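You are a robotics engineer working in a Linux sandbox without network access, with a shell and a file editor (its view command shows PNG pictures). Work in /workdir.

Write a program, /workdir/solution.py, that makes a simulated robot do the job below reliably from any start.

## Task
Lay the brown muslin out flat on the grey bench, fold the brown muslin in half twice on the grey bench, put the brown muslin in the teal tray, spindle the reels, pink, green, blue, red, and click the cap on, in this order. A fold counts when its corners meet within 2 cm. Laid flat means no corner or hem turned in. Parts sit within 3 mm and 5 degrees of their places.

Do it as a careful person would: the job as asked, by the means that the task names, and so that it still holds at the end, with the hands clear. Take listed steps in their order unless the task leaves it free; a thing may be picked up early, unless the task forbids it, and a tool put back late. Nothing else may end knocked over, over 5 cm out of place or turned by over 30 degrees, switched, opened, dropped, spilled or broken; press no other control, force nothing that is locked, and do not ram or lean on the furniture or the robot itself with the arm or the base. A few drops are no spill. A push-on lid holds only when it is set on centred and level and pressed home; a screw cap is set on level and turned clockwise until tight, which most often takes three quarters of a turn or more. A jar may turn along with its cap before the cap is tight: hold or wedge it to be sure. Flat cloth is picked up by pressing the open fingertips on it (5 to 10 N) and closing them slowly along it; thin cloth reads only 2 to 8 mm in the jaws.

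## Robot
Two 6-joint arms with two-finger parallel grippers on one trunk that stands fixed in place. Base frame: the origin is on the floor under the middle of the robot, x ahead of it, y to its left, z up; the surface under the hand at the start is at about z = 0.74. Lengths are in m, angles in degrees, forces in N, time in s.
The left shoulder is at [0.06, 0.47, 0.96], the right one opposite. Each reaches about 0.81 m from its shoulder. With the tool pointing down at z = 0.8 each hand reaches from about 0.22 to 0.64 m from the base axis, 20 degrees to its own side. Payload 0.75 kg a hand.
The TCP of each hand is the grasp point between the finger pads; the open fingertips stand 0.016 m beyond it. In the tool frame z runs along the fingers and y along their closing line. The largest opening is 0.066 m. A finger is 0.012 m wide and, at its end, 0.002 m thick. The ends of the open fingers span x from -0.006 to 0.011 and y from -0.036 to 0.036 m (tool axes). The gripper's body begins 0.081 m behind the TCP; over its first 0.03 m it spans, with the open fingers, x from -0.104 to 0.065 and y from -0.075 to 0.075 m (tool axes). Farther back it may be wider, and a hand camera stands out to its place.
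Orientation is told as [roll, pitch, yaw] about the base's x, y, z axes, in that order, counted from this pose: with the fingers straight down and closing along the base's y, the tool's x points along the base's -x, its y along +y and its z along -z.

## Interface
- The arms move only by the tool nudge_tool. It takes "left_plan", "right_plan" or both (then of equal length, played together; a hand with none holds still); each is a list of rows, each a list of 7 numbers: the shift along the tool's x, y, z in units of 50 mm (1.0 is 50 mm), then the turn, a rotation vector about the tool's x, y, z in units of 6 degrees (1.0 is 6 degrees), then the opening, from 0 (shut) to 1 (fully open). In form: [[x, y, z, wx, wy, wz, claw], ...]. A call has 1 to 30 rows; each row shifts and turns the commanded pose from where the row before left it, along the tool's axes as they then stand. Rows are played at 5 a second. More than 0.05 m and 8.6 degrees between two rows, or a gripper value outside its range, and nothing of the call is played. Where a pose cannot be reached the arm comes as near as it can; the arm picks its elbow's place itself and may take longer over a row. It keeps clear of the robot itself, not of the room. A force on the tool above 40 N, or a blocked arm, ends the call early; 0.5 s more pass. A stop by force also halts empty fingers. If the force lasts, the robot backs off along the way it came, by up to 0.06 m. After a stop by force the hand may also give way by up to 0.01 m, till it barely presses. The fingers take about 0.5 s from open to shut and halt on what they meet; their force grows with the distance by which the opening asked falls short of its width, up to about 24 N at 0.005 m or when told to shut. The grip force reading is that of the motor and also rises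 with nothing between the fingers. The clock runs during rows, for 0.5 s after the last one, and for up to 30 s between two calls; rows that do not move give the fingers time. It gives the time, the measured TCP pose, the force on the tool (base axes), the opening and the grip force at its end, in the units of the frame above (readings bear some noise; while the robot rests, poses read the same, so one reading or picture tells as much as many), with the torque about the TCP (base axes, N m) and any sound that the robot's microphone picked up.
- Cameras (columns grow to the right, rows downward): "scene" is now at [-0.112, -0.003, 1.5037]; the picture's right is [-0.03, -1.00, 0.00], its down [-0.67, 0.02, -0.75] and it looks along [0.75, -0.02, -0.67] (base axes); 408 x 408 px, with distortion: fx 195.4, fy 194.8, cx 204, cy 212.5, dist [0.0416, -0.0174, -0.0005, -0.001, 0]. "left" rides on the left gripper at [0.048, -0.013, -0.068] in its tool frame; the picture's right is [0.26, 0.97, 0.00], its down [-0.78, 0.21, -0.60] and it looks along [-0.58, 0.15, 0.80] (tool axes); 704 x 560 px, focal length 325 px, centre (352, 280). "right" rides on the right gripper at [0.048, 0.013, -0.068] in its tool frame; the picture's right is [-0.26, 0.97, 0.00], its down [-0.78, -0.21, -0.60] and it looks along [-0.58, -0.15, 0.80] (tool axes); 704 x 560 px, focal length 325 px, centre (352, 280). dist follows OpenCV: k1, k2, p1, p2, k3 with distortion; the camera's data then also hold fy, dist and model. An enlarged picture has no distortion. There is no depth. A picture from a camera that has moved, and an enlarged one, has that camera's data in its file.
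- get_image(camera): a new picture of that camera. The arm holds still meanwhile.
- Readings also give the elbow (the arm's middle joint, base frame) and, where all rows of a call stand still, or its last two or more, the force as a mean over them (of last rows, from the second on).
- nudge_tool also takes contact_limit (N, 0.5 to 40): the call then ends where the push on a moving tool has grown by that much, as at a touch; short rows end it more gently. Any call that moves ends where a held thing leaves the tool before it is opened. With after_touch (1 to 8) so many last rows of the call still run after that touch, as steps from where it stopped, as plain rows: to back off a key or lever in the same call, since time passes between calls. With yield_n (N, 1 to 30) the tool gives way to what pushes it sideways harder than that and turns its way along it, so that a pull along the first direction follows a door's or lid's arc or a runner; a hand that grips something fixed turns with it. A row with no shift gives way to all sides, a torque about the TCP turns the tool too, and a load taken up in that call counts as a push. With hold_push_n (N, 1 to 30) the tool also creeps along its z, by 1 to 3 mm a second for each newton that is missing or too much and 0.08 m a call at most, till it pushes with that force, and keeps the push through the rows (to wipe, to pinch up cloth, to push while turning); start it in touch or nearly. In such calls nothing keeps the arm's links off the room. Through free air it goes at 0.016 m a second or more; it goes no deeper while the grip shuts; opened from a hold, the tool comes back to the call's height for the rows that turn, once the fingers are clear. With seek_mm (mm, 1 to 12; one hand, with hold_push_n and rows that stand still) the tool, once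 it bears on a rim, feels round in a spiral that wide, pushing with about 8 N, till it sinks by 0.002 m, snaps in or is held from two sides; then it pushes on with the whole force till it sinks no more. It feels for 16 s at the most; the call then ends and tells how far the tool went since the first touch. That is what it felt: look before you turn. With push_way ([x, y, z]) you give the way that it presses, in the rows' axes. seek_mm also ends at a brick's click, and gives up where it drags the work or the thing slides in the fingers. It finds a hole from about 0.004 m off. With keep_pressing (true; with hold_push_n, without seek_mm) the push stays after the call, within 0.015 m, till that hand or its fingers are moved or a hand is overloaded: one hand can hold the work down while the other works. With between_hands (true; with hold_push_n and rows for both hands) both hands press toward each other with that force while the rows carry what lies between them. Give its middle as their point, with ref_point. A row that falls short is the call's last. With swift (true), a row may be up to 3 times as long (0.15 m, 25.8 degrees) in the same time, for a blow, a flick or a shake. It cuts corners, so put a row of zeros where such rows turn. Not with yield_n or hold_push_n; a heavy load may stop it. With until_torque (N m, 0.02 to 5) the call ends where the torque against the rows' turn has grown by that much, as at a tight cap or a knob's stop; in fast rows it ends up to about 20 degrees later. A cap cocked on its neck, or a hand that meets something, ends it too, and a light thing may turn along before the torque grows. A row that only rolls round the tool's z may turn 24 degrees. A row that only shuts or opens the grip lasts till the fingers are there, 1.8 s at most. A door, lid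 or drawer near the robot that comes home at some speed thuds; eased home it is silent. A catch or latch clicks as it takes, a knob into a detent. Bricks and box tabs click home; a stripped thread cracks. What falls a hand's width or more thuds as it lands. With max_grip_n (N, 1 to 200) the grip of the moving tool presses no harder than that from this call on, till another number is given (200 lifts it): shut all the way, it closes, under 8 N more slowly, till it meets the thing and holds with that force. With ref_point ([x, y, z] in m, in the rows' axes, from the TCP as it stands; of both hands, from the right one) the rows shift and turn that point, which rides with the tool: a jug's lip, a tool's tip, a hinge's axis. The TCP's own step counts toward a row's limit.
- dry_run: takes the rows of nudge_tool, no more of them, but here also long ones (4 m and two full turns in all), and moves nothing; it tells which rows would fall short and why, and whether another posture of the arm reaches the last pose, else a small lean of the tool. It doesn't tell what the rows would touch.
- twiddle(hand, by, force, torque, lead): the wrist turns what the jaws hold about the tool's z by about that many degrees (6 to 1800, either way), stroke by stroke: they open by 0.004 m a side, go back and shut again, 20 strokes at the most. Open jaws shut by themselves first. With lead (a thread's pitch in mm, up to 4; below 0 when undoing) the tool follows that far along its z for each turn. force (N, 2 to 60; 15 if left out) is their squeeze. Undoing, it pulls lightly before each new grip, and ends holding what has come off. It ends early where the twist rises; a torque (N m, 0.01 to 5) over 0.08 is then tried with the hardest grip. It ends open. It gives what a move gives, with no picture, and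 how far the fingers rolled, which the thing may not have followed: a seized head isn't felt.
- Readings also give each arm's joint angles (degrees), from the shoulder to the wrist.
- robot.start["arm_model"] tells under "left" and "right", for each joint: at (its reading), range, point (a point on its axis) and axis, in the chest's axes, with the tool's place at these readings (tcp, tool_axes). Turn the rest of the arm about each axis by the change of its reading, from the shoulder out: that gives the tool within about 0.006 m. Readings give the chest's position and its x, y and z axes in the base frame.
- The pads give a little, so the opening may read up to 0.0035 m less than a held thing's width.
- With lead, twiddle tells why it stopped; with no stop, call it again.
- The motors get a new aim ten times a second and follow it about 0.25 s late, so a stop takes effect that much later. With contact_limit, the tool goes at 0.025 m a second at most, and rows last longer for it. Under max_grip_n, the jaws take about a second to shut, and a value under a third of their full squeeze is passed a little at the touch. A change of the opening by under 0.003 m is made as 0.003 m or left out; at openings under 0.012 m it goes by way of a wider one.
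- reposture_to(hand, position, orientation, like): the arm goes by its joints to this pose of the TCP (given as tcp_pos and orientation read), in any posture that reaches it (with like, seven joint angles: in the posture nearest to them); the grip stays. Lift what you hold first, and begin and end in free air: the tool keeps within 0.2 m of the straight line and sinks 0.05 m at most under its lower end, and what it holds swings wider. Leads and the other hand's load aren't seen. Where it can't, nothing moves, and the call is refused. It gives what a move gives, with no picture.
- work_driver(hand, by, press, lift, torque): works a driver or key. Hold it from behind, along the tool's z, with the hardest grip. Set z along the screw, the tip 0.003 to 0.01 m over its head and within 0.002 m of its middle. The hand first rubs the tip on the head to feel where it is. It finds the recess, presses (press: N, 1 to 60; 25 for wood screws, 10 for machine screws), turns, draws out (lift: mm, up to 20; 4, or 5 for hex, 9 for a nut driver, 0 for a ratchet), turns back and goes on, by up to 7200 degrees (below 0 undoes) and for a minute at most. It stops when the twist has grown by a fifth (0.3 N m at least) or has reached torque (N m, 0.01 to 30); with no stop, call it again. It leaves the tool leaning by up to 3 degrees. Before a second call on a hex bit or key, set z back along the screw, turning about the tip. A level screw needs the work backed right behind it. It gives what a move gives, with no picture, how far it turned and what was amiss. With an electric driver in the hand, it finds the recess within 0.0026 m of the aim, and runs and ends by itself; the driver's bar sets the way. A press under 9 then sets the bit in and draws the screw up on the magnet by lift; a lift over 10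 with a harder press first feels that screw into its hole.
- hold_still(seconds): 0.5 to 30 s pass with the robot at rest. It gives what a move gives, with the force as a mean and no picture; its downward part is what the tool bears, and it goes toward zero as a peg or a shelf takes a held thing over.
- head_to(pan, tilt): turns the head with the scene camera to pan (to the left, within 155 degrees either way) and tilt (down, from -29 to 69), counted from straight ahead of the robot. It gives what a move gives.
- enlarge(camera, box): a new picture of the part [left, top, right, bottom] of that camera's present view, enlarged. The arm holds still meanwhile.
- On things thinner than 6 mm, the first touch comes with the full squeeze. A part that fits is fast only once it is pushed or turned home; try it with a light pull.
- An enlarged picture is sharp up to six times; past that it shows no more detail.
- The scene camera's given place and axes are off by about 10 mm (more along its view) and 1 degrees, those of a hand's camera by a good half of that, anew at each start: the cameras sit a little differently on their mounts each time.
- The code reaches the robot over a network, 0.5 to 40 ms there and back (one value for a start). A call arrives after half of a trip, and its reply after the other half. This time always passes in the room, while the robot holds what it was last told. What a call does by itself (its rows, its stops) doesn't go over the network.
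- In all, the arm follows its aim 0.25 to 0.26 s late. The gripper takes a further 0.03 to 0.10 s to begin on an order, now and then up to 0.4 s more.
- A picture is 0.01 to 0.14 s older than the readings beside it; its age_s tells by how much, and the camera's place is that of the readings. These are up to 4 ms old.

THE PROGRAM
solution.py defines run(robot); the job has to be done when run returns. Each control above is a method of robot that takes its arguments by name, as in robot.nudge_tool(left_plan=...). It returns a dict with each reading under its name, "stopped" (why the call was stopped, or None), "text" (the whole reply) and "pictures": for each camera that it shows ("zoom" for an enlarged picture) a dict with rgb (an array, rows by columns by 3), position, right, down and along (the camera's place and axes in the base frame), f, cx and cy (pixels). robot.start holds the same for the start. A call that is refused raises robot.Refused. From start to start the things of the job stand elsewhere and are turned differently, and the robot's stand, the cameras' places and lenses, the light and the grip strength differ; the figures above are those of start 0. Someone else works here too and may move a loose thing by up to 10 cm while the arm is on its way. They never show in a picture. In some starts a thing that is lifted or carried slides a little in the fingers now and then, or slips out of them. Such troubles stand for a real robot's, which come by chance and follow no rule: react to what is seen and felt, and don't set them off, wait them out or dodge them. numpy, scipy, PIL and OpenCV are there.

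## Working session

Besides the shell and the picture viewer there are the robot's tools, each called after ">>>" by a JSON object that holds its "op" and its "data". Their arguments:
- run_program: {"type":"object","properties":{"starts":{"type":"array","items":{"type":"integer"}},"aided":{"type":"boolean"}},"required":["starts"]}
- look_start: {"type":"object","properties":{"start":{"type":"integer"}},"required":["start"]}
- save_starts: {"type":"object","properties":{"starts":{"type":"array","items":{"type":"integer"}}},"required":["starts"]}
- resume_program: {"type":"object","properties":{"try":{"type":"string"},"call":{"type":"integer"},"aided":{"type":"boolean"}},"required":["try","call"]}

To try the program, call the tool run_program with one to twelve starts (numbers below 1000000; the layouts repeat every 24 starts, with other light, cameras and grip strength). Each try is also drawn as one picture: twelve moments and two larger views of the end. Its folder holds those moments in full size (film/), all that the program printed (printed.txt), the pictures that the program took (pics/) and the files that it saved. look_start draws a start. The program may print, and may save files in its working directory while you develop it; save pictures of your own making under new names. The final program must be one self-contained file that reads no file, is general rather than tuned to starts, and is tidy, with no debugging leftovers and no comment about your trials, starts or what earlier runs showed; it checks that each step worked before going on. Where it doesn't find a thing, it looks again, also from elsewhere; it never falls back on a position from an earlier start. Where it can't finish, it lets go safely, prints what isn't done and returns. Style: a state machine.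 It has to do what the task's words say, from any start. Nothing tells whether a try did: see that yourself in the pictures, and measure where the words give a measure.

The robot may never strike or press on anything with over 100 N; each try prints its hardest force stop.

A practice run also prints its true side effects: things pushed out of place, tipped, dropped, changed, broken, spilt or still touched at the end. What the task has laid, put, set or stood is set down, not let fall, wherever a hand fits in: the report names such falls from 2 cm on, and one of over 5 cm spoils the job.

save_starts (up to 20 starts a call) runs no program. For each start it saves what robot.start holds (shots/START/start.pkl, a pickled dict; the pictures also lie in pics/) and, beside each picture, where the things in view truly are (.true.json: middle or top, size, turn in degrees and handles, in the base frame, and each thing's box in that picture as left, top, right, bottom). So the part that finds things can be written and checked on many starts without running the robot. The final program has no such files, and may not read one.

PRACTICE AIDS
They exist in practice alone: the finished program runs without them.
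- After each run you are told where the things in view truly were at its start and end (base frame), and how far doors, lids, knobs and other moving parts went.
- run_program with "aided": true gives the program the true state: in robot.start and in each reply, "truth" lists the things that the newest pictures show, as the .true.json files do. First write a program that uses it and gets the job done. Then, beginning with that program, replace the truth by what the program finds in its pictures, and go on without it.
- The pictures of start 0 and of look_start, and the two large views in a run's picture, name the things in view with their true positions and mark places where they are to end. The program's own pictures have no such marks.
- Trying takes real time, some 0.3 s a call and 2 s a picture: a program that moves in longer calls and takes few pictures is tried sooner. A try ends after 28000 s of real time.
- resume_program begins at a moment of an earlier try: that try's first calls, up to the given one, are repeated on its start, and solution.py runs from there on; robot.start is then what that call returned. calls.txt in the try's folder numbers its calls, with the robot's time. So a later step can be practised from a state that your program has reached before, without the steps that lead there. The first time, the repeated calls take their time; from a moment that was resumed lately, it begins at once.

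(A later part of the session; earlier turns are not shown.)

View /workdir/view/a.png

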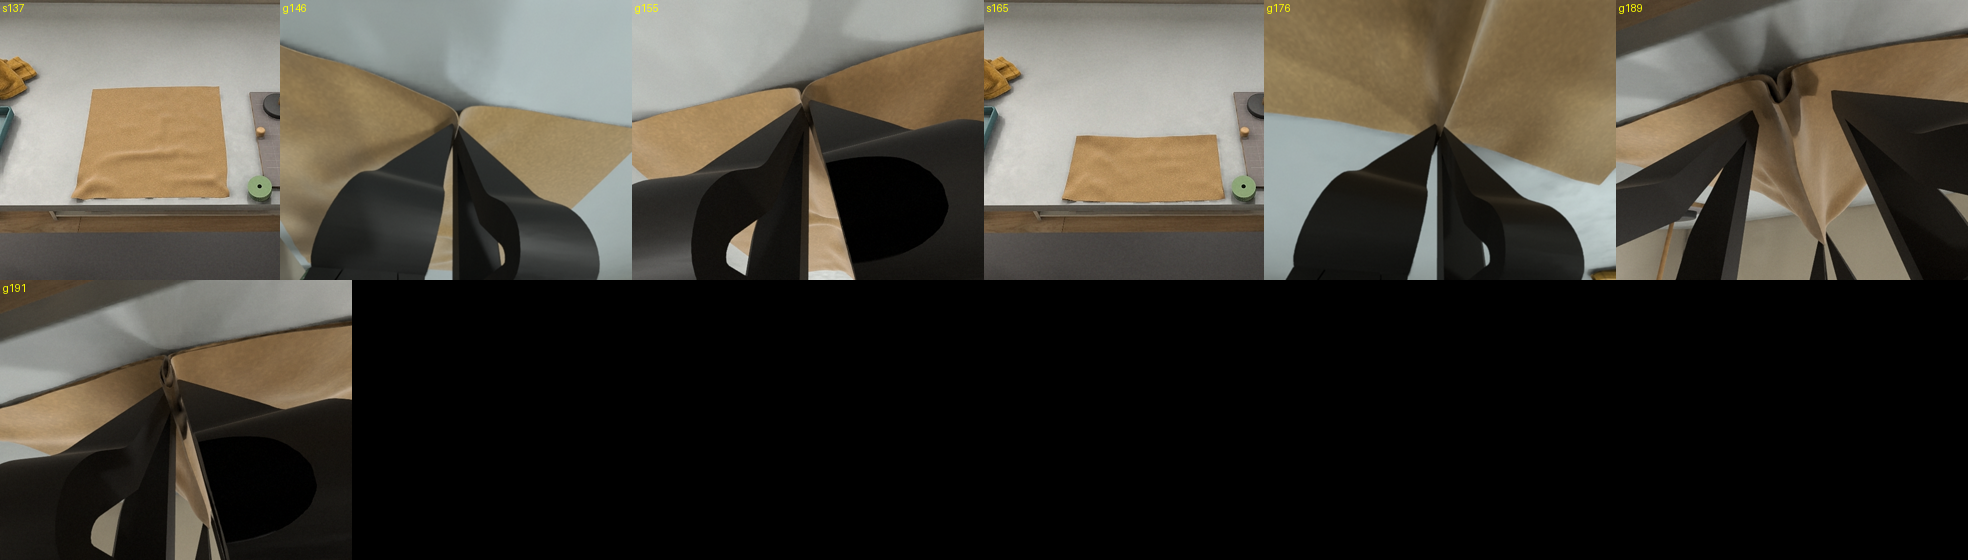

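```bash
cd /workdir && wc -l src/*.py && cat src/g_muslin.py
```

```text
  306 src/a_geometry.py
  139 src/b_rig.py
  335 src/c_vision.py
  250 src/d_calibration.py
   59 src/e_handling.py
  432 src/g_muslin.py
   95 src/y_job.py
    0 src/z_run.py
 1616 total


# ---------------------------------------------------------------- the muslin

# The open fingers stand on both sides of a tip ("across"), both on the cloth ("on"), on it along an edge ("along"),
# or on both sides of a crease ("astride").
Grip = namedtuple("Grip", "cost target spot axes opening kind")

STRADDLE_OPENING, STRADDLE_PRESS, BITE = 0.064, 5.0, 0.017
PINCH_OPENING, PINCH_PRESS = 0.042, 6.0
EDGE_INSET = 0.012      # a grip at an edge lies that far inside it
HEM_SPAN = 0.329        # between the fingertips, when they hold a hem taut
CREASE_INSET, CREASE_BITE = 0.014, 0.008
CLOSE_LEAN = 24.0       # the right hand leans that far, to leave room for the left when they work close together
# Distance still to go and height of a hand that lays a hanging cloth out behind it, in cloth lengths.
LAY_ROUTE = ((1.15, 1.06), (1.15, 0.92), (0.8, 0.85), (0.57, 0.64), (0.36, 0.43), (0.18, 0.22), (0.06, 0.1), (0.0, 0.055))
# Distance from the bench's front edge and height of hands that hang the cloth before that edge and draw it up over it.
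OPEN_DRAPE = ((0.07, 0.33), (0.02, 0.36), (-0.05, 0.36)), ((-0.05, 0.25), (0.05, 0.23), (0.15, 0.18), (0.26, 0.09), (0.325, 0.035), (0.355, 0.016))
FOLDED_DRAPE = ((0.07, 0.21), (-0.04, 0.21), (-0.04, 0.1)), ((0.03, 0.085), (0.1, 0.05), (0.155, 0.025), (0.175, 0.01))
# Distance still to go, height and tilt of hands that lay the twice folded cloth down toward the robot.
SQUARE_ROUTE = ((0.185, 0.2, 0), (0.18, 0.165, 0), (0.14, 0.14, 5), (0.095, 0.105, 10), (0.055, 0.066, 15), (0.02, 0.03, 20), (0.0, 0.011, 20))


def bench_pose(spot, axes, rise=0.0):
    """The pose with the fingertips that far above the spot."""
    return tip_pose(at_height(spot, BENCH_Z + 0.002 + rise + FINGERTIP_HALF_WIDTH * abs(axes[2, 0])), axes)


def hover_pose(grip):
    """The pose from which the hand's camera sees the spot of the grip."""
    return bench_pose(grip.spot - 0.04 * grip.axes[:2, 2], grip.axes, 0.05)


class Muslin:
    """Spreading, folding and carrying the muslin on the free part of the bench."""

    def __init__(self, rig, front, right, posts):
        self.rig, self.front, self.right, self.posts = rig, front, right, posts
        self.place = np.array([front + 0.032, max(right + 0.02, -0.04)])    # of the near right corner, laid flat
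        self.near = np.array([front + 0.2, right + 0.15])
        self.laid_by_hem = False
        self.chance = np.random.default_rng(0)

    # -- looking

    def see(self):
        zone = at_height(rectangle((self.front + 0.21, self.right + 0.2), (0.46, 0.6), 0.0), BENCH_Z)
        sheet = Sheet(self.rig.scene_view(zone), Chart((self.front - 0.002, -0.45), (0.95, 0.7), 0.0015), self.near, 0.004)
        self.near = sheet.middle
        snap(self.rig, sheet)  #D
        return sheet

    def see_close(self, hand, spot, radius=0.075):
        low = np.maximum(spot - radius, [self.front, -np.inf])
        view = self.rig.look(hand)
        save(f'h{self.rig.ncall:03d}', view)  #D
        return Sheet(view, Chart(low, spot + radius, radius / 110), spot, 0.0006)

    @staticmethod
    def is_flat(sheet):
        tips = sheet.corners()
        sides = [norm(a.corner - b.corner) for a, b in zip(tips, tips[1:] + tips[:1])]
        return all(map(is_square, tips)) and min(sides) > CLOTH_SIDE - 0.017 and sheet.share > 0.94

    def lies_ready(self, sheet):
        """Whether the cloth lies flat, and where both hands can fold it."""
        return self.is_flat(sheet) and all(self.side_grips(sheet).values())

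    # -- taking hold

    def fits(self, hand, spot, axes, opening):
        fingers = spot + np.outer((1, -1), opening / 2 * axes[:2, 1])
        return (fingers[:, 0].min() > self.front + 0.002 and fingers[:, 1].min() > self.right - 0.065
                and clearance(hand, bench_pose(spot, axes), opening, self.posts) > 0.006)

    @staticmethod
    def straddles(sheet, tip, yaw):
        """Spots and openings for a grip across the tip, the best first."""
        ways = ((sheet.straddle_spot(tip, yaw, opening, share * BITE), opening)
                for share in (1.0, 0.85, 0.7) for opening in (STRADDLE_OPENING, 0.054))
        return ((spot, opening) for spot, opening in ways if spot is not None)

    def plan_grip(self, hand, sheet, target, tip=None):
        """The best way for that hand to take the cloth at the target, or None; across the tip, if there is one."""
        arm, options = self.rig.arms[hand], []
        ahead = arm.heading_to(target)
        for yaw in ahead + np.arange(-110, 111, 10):
            askew = abs(wrap(yaw - heading(tip.inward), 180)) if tip else 0.0
            strain = askew / 40 + abs(yaw - ahead) / 150
            if tip and askew < 35:
                options += [(strain + rank / 5, yaw, spot, opening, "across")
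                            for rank, (spot, opening) in enumerate(self.straddles(sheet, tip, yaw))]
            spot = sheet.pinch_spot(target, yaw, PINCH_OPENING)
            if spot is not None:
                options.append((strain + 100 * norm(spot - target), yaw, spot, PINCH_OPENING, "on"))
        best = None
        for cost, yaw, spot, opening, kind in sorted(options, key=lambda option: option[0]):
            if best and cost >= best.cost:
                break
            axes = arm.level_grip(at_height(spot, BENCH_Z), yaw)
            if axes is not None and self.fits(hand, spot, axes, opening):
                grip = Grip(cost + (lean_of(axes) / 25) ** 2, target, spot, axes, opening, kind)
                best = grip if best is None or grip.cost < best.cost else best
        return best

    def edge_grip(self, hand, point, inward, yaw, lean=0.0, kind="along"):
        """The grip just inside that point of an edge, or None."""
        spot = point + EDGE_INSET * inward
        axes = self.rig.arms[hand].level_grip(at_height(spot, BENCH_Z), yaw, lean)
        if axes is None or not self.fits(hand, spot, axes, PINCH_OPENING):
            return None
        return Grip(0.0, point, spot, axes, PINCH_OPENING, kind)

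    def hover(self, grips):
        travel(self.rig, {h: hover_pose(g) for h, g in grips.items()}, 0.86,
               opening={h: STRADDLE_OPENING for h in grips}, step=0.045)

    def aim(self, hand, grip):
        """The grip as the hand's own camera sees it from just above."""
        sheet, yaw = self.see_close(hand, grip.spot), yaw_of(grip.axes)
        if grip.kind == "along":
            shift = sheet.edge_shift(grip.target, unit(grip.spot - grip.target), 0.0, 0.024)
            return grip._replace(target=grip.target + shift, spot=grip.spot + shift)
        if grip.kind == "astride":
            tip = min(sheet.tips(0.032), key=lambda tip: norm(tip.corner - grip.target), default=None)
            if tip is None or norm(tip.corner - grip.target) > 0.03:
                raise Trouble("the corner is not where it was seen")
            log('   corner', f3(grip.target), f3(tip.corner), f3(tip.point))  #D
            return grip._replace(target=tip.corner, spot=grip.spot + tip.corner - grip.target)
        tips = [tip for tip in sheet.tips(0.024) if grip.kind == "across" and norm(tip.point - grip.target) < 0.03]
        for tip in sorted(tips, key=lambda tip: norm(tip.point - grip.target)):
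            for spot, opening in self.straddles(sheet, tip, yaw):
                if self.fits(hand, spot, grip.axes, opening):
                    return grip._replace(target=tip.point, spot=spot, opening=opening)
        spot = sheet.pinch_spot(grip.spot, yaw, PINCH_OPENING)
        if spot is None or norm(spot - grip.spot) > 0.035 or not self.fits(hand, spot, grip.axes, PINCH_OPENING):
            raise Trouble("the muslin is not where it was seen")
        return grip._replace(spot=spot, opening=PINCH_OPENING, kind="on")

    def holds(self, hand):
        return self.rig.jaws[hand] == 0 and self.rig.opening(hand) > 0.0005

    def take(self, hand, grip):
        """From just above, press the open fingertips down and shut them slowly; gives the grip as it was made."""
        rig = self.rig
        for _ in range(3):
            grip = self.aim(hand, grip)
            opening, press = grip.opening, STRADDLE_PRESS if grip.kind == "across" else PINCH_PRESS
            down = bench_pose(grip.spot, grip.axes)
            rig.move({hand: bench_pose(grip.spot, grip.axes, 0.015)}, within=0.002, opening={hand: opening})
            if norm(rig.pose(hand)[0] - down[0]) > 0.025:
                raise Trouble("a hand did not get down to the muslin")
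            rig.follow({hand: [down, rig.arms[hand].pressing_pose(*down, -0.7 * press * UP)]}, step=0.008, pressing=True)
            rig.set_jaws({hand: opening}, rows=2, **pushing_down(rig, hand, press))
            log('  pressed', grip.kind, f3(grip.spot), 'yaw', round(yaw_of(grip.axes)), st(rig, hand))  #D
            for _ in range(4):
                if not rig.set_jaws({hand: 0.0}, rows=1 + int(rig.jaws[hand] / 0.007), **pushing_down(rig, hand, press)):
                    break
                rig.jaws[hand], rig.aim[hand] = rig.opening(hand), read_pose(rig.reading, hand)
            rig.follow({hand: [down, bench_pose(grip.spot, grip.axes, 0.015)]}, step=0.012)
            log('  shut', st(rig, hand)); save(f'g{rig.ncall:03d}', rig.look(hand))  #D
            if self.holds(hand):
                return grip
            rig.move({hand: hover_pose(grip)}, opening={hand: STRADDLE_OPENING})
        raise Trouble("the fingers did not catch the muslin")

    # -- carrying

    def carry(self, routes, step=0.03, within=None):
        """Take the cloth through waypoints (tip, axes), the hands leaning as far as their arms need."""
        rig = self.rig
        poses = {h: [reachable_pose(rig, h, tip, axes) for tip, axes in route] for h, route in routes.items()}
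        stopped = rig.follow(poses, step=step) or rig.correct({h: route[-1] for h, route in poses.items()}, within)
        if stopped or not all(self.holds(hand) for hand in routes):
            raise Trouble("the muslin slipped out of the fingers")

    def glide(self, goals, step=0.035):
        """Carry the cloth straight to each hand's (tip, axes)."""
        rig, routes = self.rig, {}
        shares = np.linspace(0, 1, 2 + int(max(norm(tip - rig.tip(h)) for h, (tip, _) in goals.items()) / 0.07))[1:]
        for hand, (tip, axes) in goals.items():
            here, now, last = rig.tip(hand), rig.pose(hand)[1], reachable_pose(rig, hand, tip, axes)[1]
            routes[hand] = [(here + t * (tip - here), now @ turn(t * rotvec_of(now.T @ last))) for t in shares]
        self.carry(routes, step)

    def stretch(self, most):
        """Move the hands apart until the cloth holds them back; tells how far apart they keep it taut."""
        rig, gain = self.rig, 0.016
        while True:
            apart = rig.tip("left") - rig.tip("right")
            if norm(apart) > most - 0.008:
                return min(norm(apart), most)
            self.carry({h: [(rig.tip(h) + SIDE[h] * 0.008 * unit(apart), rig.pose(h)[1])] for h in HANDS})
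            gain, last = norm(rig.tip("left") - rig.tip("right")) - norm(apart), gain
            log('   stretch', f3(norm(apart) + gain), f3(gain), f3(rig.force('right')[1] - rig.force('left')[1], 1))  #D
            if gain + last < 0.02:
                return norm(apart) - 0.004

    def lay(self, ends, axes, way, length, room=1.15):
        """Lay the hanging cloth out behind the hands as they go that way to their ends, over room lengths at most."""
        routes = {h: [(end + at_height(-min(back, room) * length * way, up * length), axes[h]) for back, up in LAY_ROUTE]
                  for h, end in ends.items()}
        self.glide({h: route[0] for h, route in routes.items()})
        self.carry({h: route[1:] for h, route in routes.items()}, step=0.022)

    def release(self, hands, opening=0.04, rows=2):
        """Open the hands where they are and take them away."""
        rig = self.rig
        rig.set_jaws({h: opening for h in hands}, rows)
        rig.follow({h: [reachable_pose(rig, h, rig.tip(h) + 0.05 * UP, rig.pose(h)[1])] for h in hands}, step=0.02)
        park(rig)

    def put_down(self):
        """Lower whatever the hands still hold of the cloth onto the free part of the bench, and let go."""
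        rig = self.rig
        holding = [h for h in HANDS if self.holds(h)]
        if holding:
            inward = np.mean([np.clip(rig.tip(h)[:2], self.place + 0.08, self.place + (0.16, 0.2)) - rig.tip(h)[:2]
                              for h in holding], 0) * (len(holding) == 1 or np.array([1, 0]))
            rig.follow({h: [reachable_pose(rig, h, at_height(rig.tip(h)[:2] + inward, z), pointing(yaw_of(rig.pose(h)[1])))
                            for z in (rig.tip(h)[2], BENCH_Z + 0.04)] for h in holding})
            self.release(holding)

    # -- spreading

    def open_further(self, sheet):
        """One step toward flat: lay the cloth out by a hem if one shows, else open it crosswise."""
        hem = self.plan_hem(sheet) if sheet.share > (0.7 if self.laid_by_hem else 0.3) else None
        self.laid_by_hem = False
        if hem:
            self.lay_by_hem(sheet, *hem)
            self.laid_by_hem = True
        else:
            self.open_crosswise(self.lift_by_a_corner(sheet))

    def lift_by_a_corner(self, sheet):
        choices = [(grip.cost / 3 + corner_doubt(tip) / 2 - 25 * norm(tip.point - sheet.middle) + self.chance.random(), hand, grip)
                   for tip in sheet.tips() for hand in HANDS for grip in [self.plan_grip(hand, sheet, tip.point, tip)] if grip]
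        if not choices:
            raise Trouble("no part of the muslin is within reach")
        _, hand, grip = min(choices, key=lambda choice: choice[0])
        self.hover({hand: grip})
        self.take(hand, grip)
        axes = pointing(self.rig.arms[hand].heading_to(sheet.middle))
        self.glide({hand: (at_height((self.rig.tip(hand)[:2] + sheet.middle) / 2, BENCH_Z + 0.2), axes)})
        self.glide({hand: (at_height(self.place + (0.1, 0.11), BENCH_Z + 0.47), axes)})
        return hand

    def open_crosswise(self, hand):
        """One hand holds the cloth by a corner. The other takes it beside the opposite one, and both lay it out."""
        rig, other = self.rig, OTHER[hand]
        first, last = ((self.front + 0.08, 0.21), (self.front + 0.2, self.right + 0.02)) if hand == "right" else (
            (self.front + 0.1, self.right + 0.05), (self.front + 0.2, self.right + 0.42))
        first, last = np.array(first), np.array(last)
        axes = pointing(rig.arms[hand].heading_to((first + last) / 2))
        route = [(at_height(first + t * (last - first), BENCH_Z + up), axes)
                 for t, up in ((0, 0.46), (0.15, 0.42), (0.4, 0.33), (0.65, 0.24), (0.85, 0.17), (1, 0.13))]
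        self.glide({hand: route[0]})
        self.carry({hand: route[1:]}, step=0.025)
        sheet = self.see()
        end = sheet.tip_toward(heading(first - last)).index
        beside = [sheet.edge[(end + k * round(0.06 / sheet.STEP)) % len(sheet.edge)] for k in (1, -1)]
        grips = [grip for point in beside for grip in [self.plan_grip(other, sheet, point)] if grip]
        if not grips:
            raise Trouble("the trailing end of the muslin is out of reach")
        grip = min(grips, key=lambda grip: grip.cost)
        self.hover({other: grip})
        self.take(other, grip)
        apart = np.clip(norm(rig.tip("left") - rig.tip("right")) - 0.02, 0.22, 0.4)
        axes = {h: pointing(-SIDE[h] * 35) for h in HANDS}
        self.glide({h: (np.array([self.front + 0.08, self.right + 0.22 + SIDE[h] * apart / 2, BENCH_Z + 0.3]), axes[h])
                    for h in HANDS})
        apart = self.stretch(0.43)
        self.lay({h: np.array([self.front + 0.29, self.right + 0.02 + apart * (h == "left"), BENCH_Z]) for h in HANDS},
                 axes, toward(0), 0.24)
        self.release(HANDS)

    def plan_hem(self, sheet):
        """Both hands' tips and grips for the pair of tips that looks most like the ends of a hem, or None."""
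        choices, grips = [], {}
        for a, b in itertools.permutations(sheet.tips(), 2):
            length = norm(b.point - a.point)
            bow = np.abs((sheet.arc(a.index, b.index) - a.point) @ perp(unit(b.point - a.point))).max()
            if 0.26 < length < 0.365 and bow < 0.04:
                tips = dict(zip(("right", "left"), sorted((a, b), key=lambda tip: tip.point[1])))
                for hand, tip in tips.items():
                    if (hand, tip.index) not in grips:
                        grips[hand, tip.index] = self.plan_grip(hand, sheet, tip.point, tip)
                pair = {hand: grips[hand, tip.index] for hand, tip in tips.items()}
                if all(pair.values()):
                    doubt = abs(length - 0.338) / 0.02 + bow / 0.012 + corner_doubt(a) + corner_doubt(b)
                    choices.append((doubt + sum(grip.cost for grip in pair.values()) / 4 + self.chance.random(), tips, pair))
                log('  hem', f3(a.point), f3(b.point), f3(choices[-1][0], 1) if all(pair.values()) else None)  #D
        return min(choices, key=lambda choice: choice[0])[1:] if choices else None

    def take_both(self, grips):
        if not all(grips.values()):
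            raise Trouble("the muslin is out of reach")
        self.hover(grips)
        return {hand: self.take(hand, grip) for hand, grip in grips.items()}

    def lay_by_hem(self, sheet, tips, grips):
        """Lift the cloth by the ends of a hem. Held by two true corners, it is laid flat; else so that two come to lie open."""
        hem = tips["left"].point - tips["right"].point
        grips = self.take_both(grips)
        held_well = (sheet.share > 0.7 and norm(tips["left"].corner - tips["right"].corner) > CLOTH_SIDE - 0.02
                     and all(is_square(tips[h]) and grips[h].kind == "across" for h in HANDS)
                     and (sheet.middle - tips["right"].point)[0] > 0.1 and abs(heading(hem) - 90) < 35)
        axes = {h: pointing(np.clip(wrap(yaw_of(g.axes) + 90 - heading(hem)), -70, 70)) for h, g in grips.items()}
        span = grips["left"].spot - grips["right"].spot
        apart, centre = min(norm(span) - 0.02, HEM_SPAN), grips["right"].spot + span / 2
        middle = self.place[1] + CLOTH_SIDE / 2 - 0.02
        self.glide({h: (at_height(centre + SIDE[h] * apart / 2 * unit(span) + 0.4 * (sheet.middle - centre), BENCH_Z + 0.15),
                        grips[h].axes) for h in HANDS})
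        self.glide({h: (np.array([self.front + 0.12, middle + SIDE[h] * apart / 2, BENCH_Z + 0.33]), axes[h]) for h in HANDS})
        log('  lay', 'fine' if held_well else 'rough')  #D
        if held_well:
            self.lay_toward_robot(middle, axes)
        else:
            self.drape(middle, self.stretch(HEM_SPAN), axes, OPEN_DRAPE)
        self.release(HANDS)

    def lay_toward_robot(self, middle, axes):
        """Lay the cloth out from the back of the bench, anew if its free corners do not come to lie open."""
        length = CLOTH_SIDE - 0.02
        ends = {h: np.array([self.place[0] + 0.015, middle + SIDE[h] * HEM_SPAN / 2, BENCH_Z]) for h in HANDS}
        room = next((room for room in np.arange(1.15, 1.0, -0.025) if self.rig.arms["right"].leaned_to_reach(
            ends["right"] + length * np.array([room, 0, LAY_ROUTE[0][1]]), axes["right"], 78) is not None), 1.0)
        routes = {h: [(end + length * np.array([min(back, room), 0.0, up]), axes[h]) for back, up in LAY_ROUTE]
                  for h, end in ends.items()}
        for _ in range(3):
            self.glide({h: route[0] for h, route in routes.items()})
            self.carry({h: route[1:] for h, route in routes.items()}, step=0.022)
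            far = [sheet.tip_toward(way) for sheet in [self.see()] for way in (-45, 45)]
            if all(is_square(tip) and tip.corner[0] > ends["right"][0] + length - 0.02 for tip in far):
                return

    def drape(self, middle, apart, axes, route):
        """Hang the cloth in front of the bench and draw it up over the edge, which strokes its hem out."""
        for part, step in zip(route, (0.03, 0.023)):
            self.carry({h: [(np.array([self.front + x, middle + SIDE[h] * apart / 2, BENCH_Z + up]), axes[h]) for x, up in part]
                        for h in HANDS}, step)

    # -- folding

    def side_grips(self, sheet):
        """The grips in the middle of the left and the right hem."""
        near_right, far_right, far_left, near_left = (tip.corner for tip in sheet.corners())
        middles = {"left": (near_left + far_left) / 2, "right": (near_right + far_right) / 2}
        return {h: self.edge_grip(h, middles[h], inward, heading(inward))
                for h in HANDS for inward in [unit(middles[OTHER[h]] - middles[h])]}

    def fold_once(self, sheet):
        """Lift the cloth by the middles of two hems, so that its halves hang together, and lay them down."""
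        grips = self.take_both(self.side_grips(sheet))
        checkpoint(JOB[0], 'gripped')  #D
        self.carry({h: [(at_height(grip.spot, BENCH_Z + up), grip.axes) for up in (0.08, 0.2)] for h, grip in grips.items()}, 0.025)
        peek(self.rig, 'lifted')  #D
        apart = norm(grips["left"].spot - grips["right"].spot) - 0.002
        self.drape(self.right + 0.16, apart, {h: pointing(-SIDE[h] * 90) for h in HANDS}, FOLDED_DRAPE)
        self.release(HANDS, 0.03, rows=4)
        peek(self.rig, 'once')  #D

    def fold_twice(self, sheet):
        """Lift the strip by the middles of its long edges, turn it in the air and lay it down as a square."""
        rig = self.rig
        near_right, far_right, far_left, near_left = (tip.corner for tip in sheet.corners())
        crease, hems = (far_left + far_right) / 2, (near_left + near_right) / 2
        along = unit(crease - hems)
        left = self.edge_grip("left", crease, -along, heading(along))
        if left is None:
            raise Trouble("the muslin is out of reach")
        spot = hems + 0.016 * along
        right = Grip(0.0, hems, spot, reachable_pose(rig, "right", at_height(spot, BENCH_Z + 0.03),
                                                     pointing(heading(along), CLOSE_LEAN))[1], PINCH_OPENING, "astride")
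        self.hover({"left": left, "right": right})
        left = self.take("left", left)
        self.carry({"left": [(at_height(left.spot, BENCH_Z + 0.062), left.axes)]}, 0.012)
        self.take_ridge(right)
        checkpoint(JOB[0], 'gripped2')  #D
        spots = {h: rig.tip(h)[:2] for h in HANDS}
        apart, start = min(norm(rig.tip("left") - rig.tip("right")) - 0.003, 0.152), (spots["left"] + spots["right"]) / 2
        end, yaw = np.array([self.front + 0.05, self.right + 0.08]), heading(along)
        self.carry_close([(start, up, yaw, 0) for up in (0.11, 0.2)], apart, 0.025)
        peek(rig, 'lifted', PAIRS[1])  #D
        self.carry_close([(start + t * (end + (SQUARE_ROUTE[0][0], 0) - start), 0.2, yaw + t * (90 - yaw), 0)
                          for t in (0.25, 0.5, 0.75, 1.0)], apart, 0.02)
        self.lay_square(end, 0.0, apart)

    def take_ridge(self, grip):
        """The lifted crease raises a ridge in both layers; the right hand takes its open end without pressing on it."""
        rig = self.rig
        spot = grip.spot + self.see_close("right", grip.spot).edge_shift(grip.target, unit(grip.spot - grip.target), 0.03, 0.06)
        rise = 0.007 + grip.opening / 2 * abs(grip.axes[2, 1])
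        rig.move({"right": bench_pose(spot, grip.axes, rise + 0.025)}, within=0.002, opening={"right": grip.opening})
        rig.move({"right": bench_pose(spot, grip.axes, rise)}, within=0.0015, step=0.008)
        log('  ridge', f3(grip.spot), f3(spot), st(rig, 'right')); save(f'g{rig.ncall:03d}', rig.look('right'))  #D
        rig.set_jaws({"right": 0.0})
        log('  shut', st(rig, 'right')); save(f'g{rig.ncall:03d}', rig.look('right'))  #D
        if rig.opening("right") < 0.002:
            raise Trouble("the fingers did not catch both layers")

    def carry_close(self, stations, apart, step):
        """Carry the square through (middle, height, heading from the right hand to the left, tilt about that line)."""
        self.carry({h: [(at_height(middle + SIDE[h] * apart / 2 * toward(yaw), BENCH_Z + up),
                         turn(-np.radians(tilt) * at_height(toward(yaw), 0.0)) @ pointing(yaw, CLOSE_LEAN * (h == "right")))
                        for middle, up, yaw, tilt in stations] for h in HANDS}, step)

    def lay_square(self, end, floor, apart):
        stations = [(end + (back, 0.0), floor + up, 90, tilt) for back, up, tilt in SQUARE_ROUTE]
        self.carry_close(stations[:1], apart, 0.025)
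        peek(self.rig, 'hung', PAIRS[1]); checkpoint(JOB[0], 'hung')  #D
        self.carry_close(stations[1:], apart, 0.02)
        peek(self.rig, 'held', PAIRS[1])  #D
        self.release(HANDS, 0.03, rows=4)
        peek(self.rig, 'laid', PAIRS[1])  #D

    def lay_in_tray(self, sheet, tray):
        """Lift the square by the ends of its crease and lay it in the tray, which stands beside it."""
        near_right, far_right, far_left, near_left = (tip.corner for tip in sheet.corners())
        along, grips = unit(near_left - near_right), {}
        for hand, corner in (("left", near_left), ("right", near_right)):
            spot = corner - SIDE[hand] * CREASE_INSET * along - CREASE_BITE * perp(along)
            grips[hand] = Grip(0.0, corner, spot, pointing(heading(along), CLOSE_LEAN * (hand == "right")), PINCH_OPENING, "astride")
        grips = self.take_both(grips)
        checkpoint(JOB[0], 'gripped3')  #D
        apart, start = norm(grips["left"].spot - grips["right"].spot) - 0.002, (grips["left"].spot + grips["right"].spot) / 2
        self.carry_close([(start + (ahead, 0.0), up, 90, 0) for ahead, up in ((0.015, 0.05), (0.06, 0.13), (0.1, 0.22))], apart, 0.022)
        peek(self.rig, 'lifted', PAIRS[1])  #D
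        end = tray[:2] + (-0.082, -0.018)
        self.carry_close([(end + (0.14, 0.0), 0.23, 90, 0)], apart, 0.022)
        self.lay_square(end, TRAY_FLOOR, apart)
```

```bash
cd /workdir && cat src/y_job.py && cat src/e_handling.py
```

```text
# ---------------------------------------------------------------- the job

class Job:
    """The state machine. Each state does one step, checks it, and names the state that follows."""

    # State: how often it may be entered, and the state that follows trouble in it.
    STATES = {"survey": (3, "survey"), "move_tray_aside": (4, "move_tray_aside"), "spread": (24, "spread"),
              "fold_once": (8, "spread"), "fold_twice": (8, "spread"), "fetch_tray": (8, "fetch_tray"), "stow": (6, "spread"),
              "move_tray_back": (4, "move_tray_back")}

    def __init__(self, robot):
        self.rig = Rig(robot)
        self.state, self.visits = "survey", dict.fromkeys(self.STATES, 0)
        self.muslin = self.tray = self.tray_home = self.tray_aside = None

    def step(self):
        state = self.state
        self.visits[state] += 1
        try:
            self.state = getattr(self, state)()
        except Trouble as trouble:
            log('TROUBLE', state, trouble)  #D
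            self.state = self.STATES[state][1]
            self.recover()

    def recover(self):
        if self.muslin:
            self.muslin.put_down()
        park(self.rig)

    def survey(self):
        rig = self.rig
        rig.call("head_to", pan=0, tilt=48)
        rig.move(PARKED, opening={h: FULL_OPENING for h in HANDS})
        rig.scene = View(rig.call("get_image", camera="scene")["pictures"]["scene"])
        survey = Survey(rig)
        survey.take_pictures()
        agreement = survey.solve()
        log(agreement, survey.board, survey.tray, survey.bench)  #D
        rig.scene = rig.scene.moved(rig.scene.place + rig.scene_error[:3], turn(rig.scene_error[3:]) @ rig.scene.axes)
        self.board, self.holes = survey.board, survey.holes
        rig.board = survey.board  #D
        front, right = survey.bench[0], survey.board[1] + 0.17
        self.spindle = guess_spindle(survey.shots[1]["view"], survey.board)
        posts = [(*self.spindle, 0.008, BOARD_Z + SPINDLE_HEIGHT), (*self.spindle, SPINDLE_FOOT_RADIUS, BOARD_Z + 0.013)]
        posts += [(*hole[:2], REEL_RADIUS[name] + 0.003, BOARD_Z + 0.029) for name, hole in survey.holes.items()]
        self.muslin = Muslin(rig, front, right, posts)
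        self.tray_home = np.r_[survey.tray[:2], wrap(survey.tray[2], 90)]
        self.tray, self.tray_aside = self.tray_home, np.array([front + 0.135, right + 0.67, 0.0])
        return "move_tray_aside"

    def tray_route(self):
        home, aside = self.tray_home, self.tray_aside
        return [home, np.array([aside[0] + 0.005, home[1] + 0.03, home[2] / 2]), np.array([aside[0], home[1] + 0.08, 0.0]), aside]

    def move_tray_aside(self):
        slide_tray(self.rig, self.tray, self.tray_route()[1:])
        park(self.rig)
        self.tray = self.tray_aside
        return "spread"

    def spread(self):
        sheet = self.muslin.see()
        if self.muslin.lies_ready(sheet):
            return "fold_once"
        self.muslin.open_further(sheet)
        return "spread"

    def fold_once(self):
        self.muslin.fold_once(self.muslin.see())
        return "fold_twice"

    def fold_twice(self):
        self.muslin.fold_twice(self.muslin.see())
        return "fetch_tray"

    def fetch_tray(self):
        beside = np.array([self.muslin.front + 0.131, self.muslin.see().edge[:, 1].max() + 0.138, 0.0])
        slide_tray(self.rig, self.tray, [beside])
        park(self.rig)
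        self.tray = beside
        return "stow"

    def stow(self):
        self.muslin.lay_in_tray(self.muslin.see(), self.tray)
        save('tray1', self.rig.scene_view(at_height(self.tray[:2], BENCH_Z), 0.18)); log('in tray', f3(tcorners(self.rig)))  #D
        return "move_tray_back"

    def move_tray_back(self):
        slide_tray(self.rig, self.tray, [self.tray_home])
        park(self.rig)
        save('tray2', self.rig.scene_view(at_height(self.tray_home[:2], BENCH_Z), 0.18)); log('home', f3(tcorners(self.rig)))  #D
        return "done"


# ---------------------------------------------------------------- moves that several steps share

PARKED = {"left": (np.array([0.31, 0.50, 1.04]), pointing(0)), "right": (np.array([0.36, -0.42, 1.02]), pointing(0))}


def reachable_pose(rig, hand, tip, axes):
    """The pose with the fingertips at tip, leaned from these axes as far as the arm needs, its body clear of the bench."""
    leaned = rig.arms[hand].leaned_to_reach(np.asarray(tip, float), axes)
    if leaned is None:
        raise Trouble(f"the {hand} hand cannot reach {np.round(tip, 2)}")
    place, _ = tip_pose(tip, leaned)
    return place + UP * max(0.008 - clearance(hand, (place, leaned), 0.0, ()), 0.0), leaned


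def travel(rig, goals, height, **options):
    """Go up to that height, across, and down to the goals."""
    routes = {}
    for hand, (place, axes) in goals.items():
        here, now = rig.pose(hand)
        routes[hand] = [reachable_pose(rig, hand, at_height(p + a @ FINGERTIP, max(height, (p + a @ FINGERTIP)[2])), a)
                        for p, a in ((here, now), (place, axes))] + [(place, axes)]
    stopped = rig.follow(routes, **options)
    if stopped or any(norm(rig.pose(hand)[0] - place) > 0.025 for hand, (place, _) in goals.items()):
        raise Trouble(f"a hand did not get to its goal ({stopped or 'fell short'})")


def park(rig, hands=HANDS):
    away = [h for h in hands if norm(rig.pose(h)[0] - PARKED[h][0]) > 0.03]
    if away:
        travel(rig, {h: PARKED[h] for h in away}, 0.93, step=0.045)


def pushing_down(rig, hand, force):
    return {"hold_push_n": force, "push_way": [float(x) for x in -rig.pose(hand)[1][2]]}


def slide_tray(rig, tray, goals):
    """Take the tray by its left wall and slide it through the goals (x, y, yaw)."""
    def grip(pose, z):
        outward = perp(toward(pose[2]))
        return tip_pose(at_height(pose[:2] + outward * (TRAY_SIZE / 2 - 0.003), z), pointing(pose[2]))

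    low = BENCH_Z + 0.017
    travel(rig, {"left": grip(tray, low + 0.035)}, 0.88, opening={"left": 0.028})
    rig.move({"left": grip(tray, low + 0.03)}, within=0.002)
    stopped = rig.move({"left": grip(tray, low)}, step=0.015)
    rig.set_jaws({"left": 0.0}, rows=2)
    log('  tray gripped', st(rig, 'left'))  #D
    held = not stopped and 0.002 < rig.opening("left") < 0.009
    if held:
        rig.follow({"left": [grip(goal, low) for goal in goals]}, step=0.018)
        rig.move({"left": grip(goals[-1], low)}, step=0.015)
    rig.set_jaws({"left": 0.022})
    place, axes = rig.pose("left")
    rig.move({"left": (place + 0.06 * UP, axes)})
    if not held:
        raise Trouble("the fingers missed the tray's wall")
```

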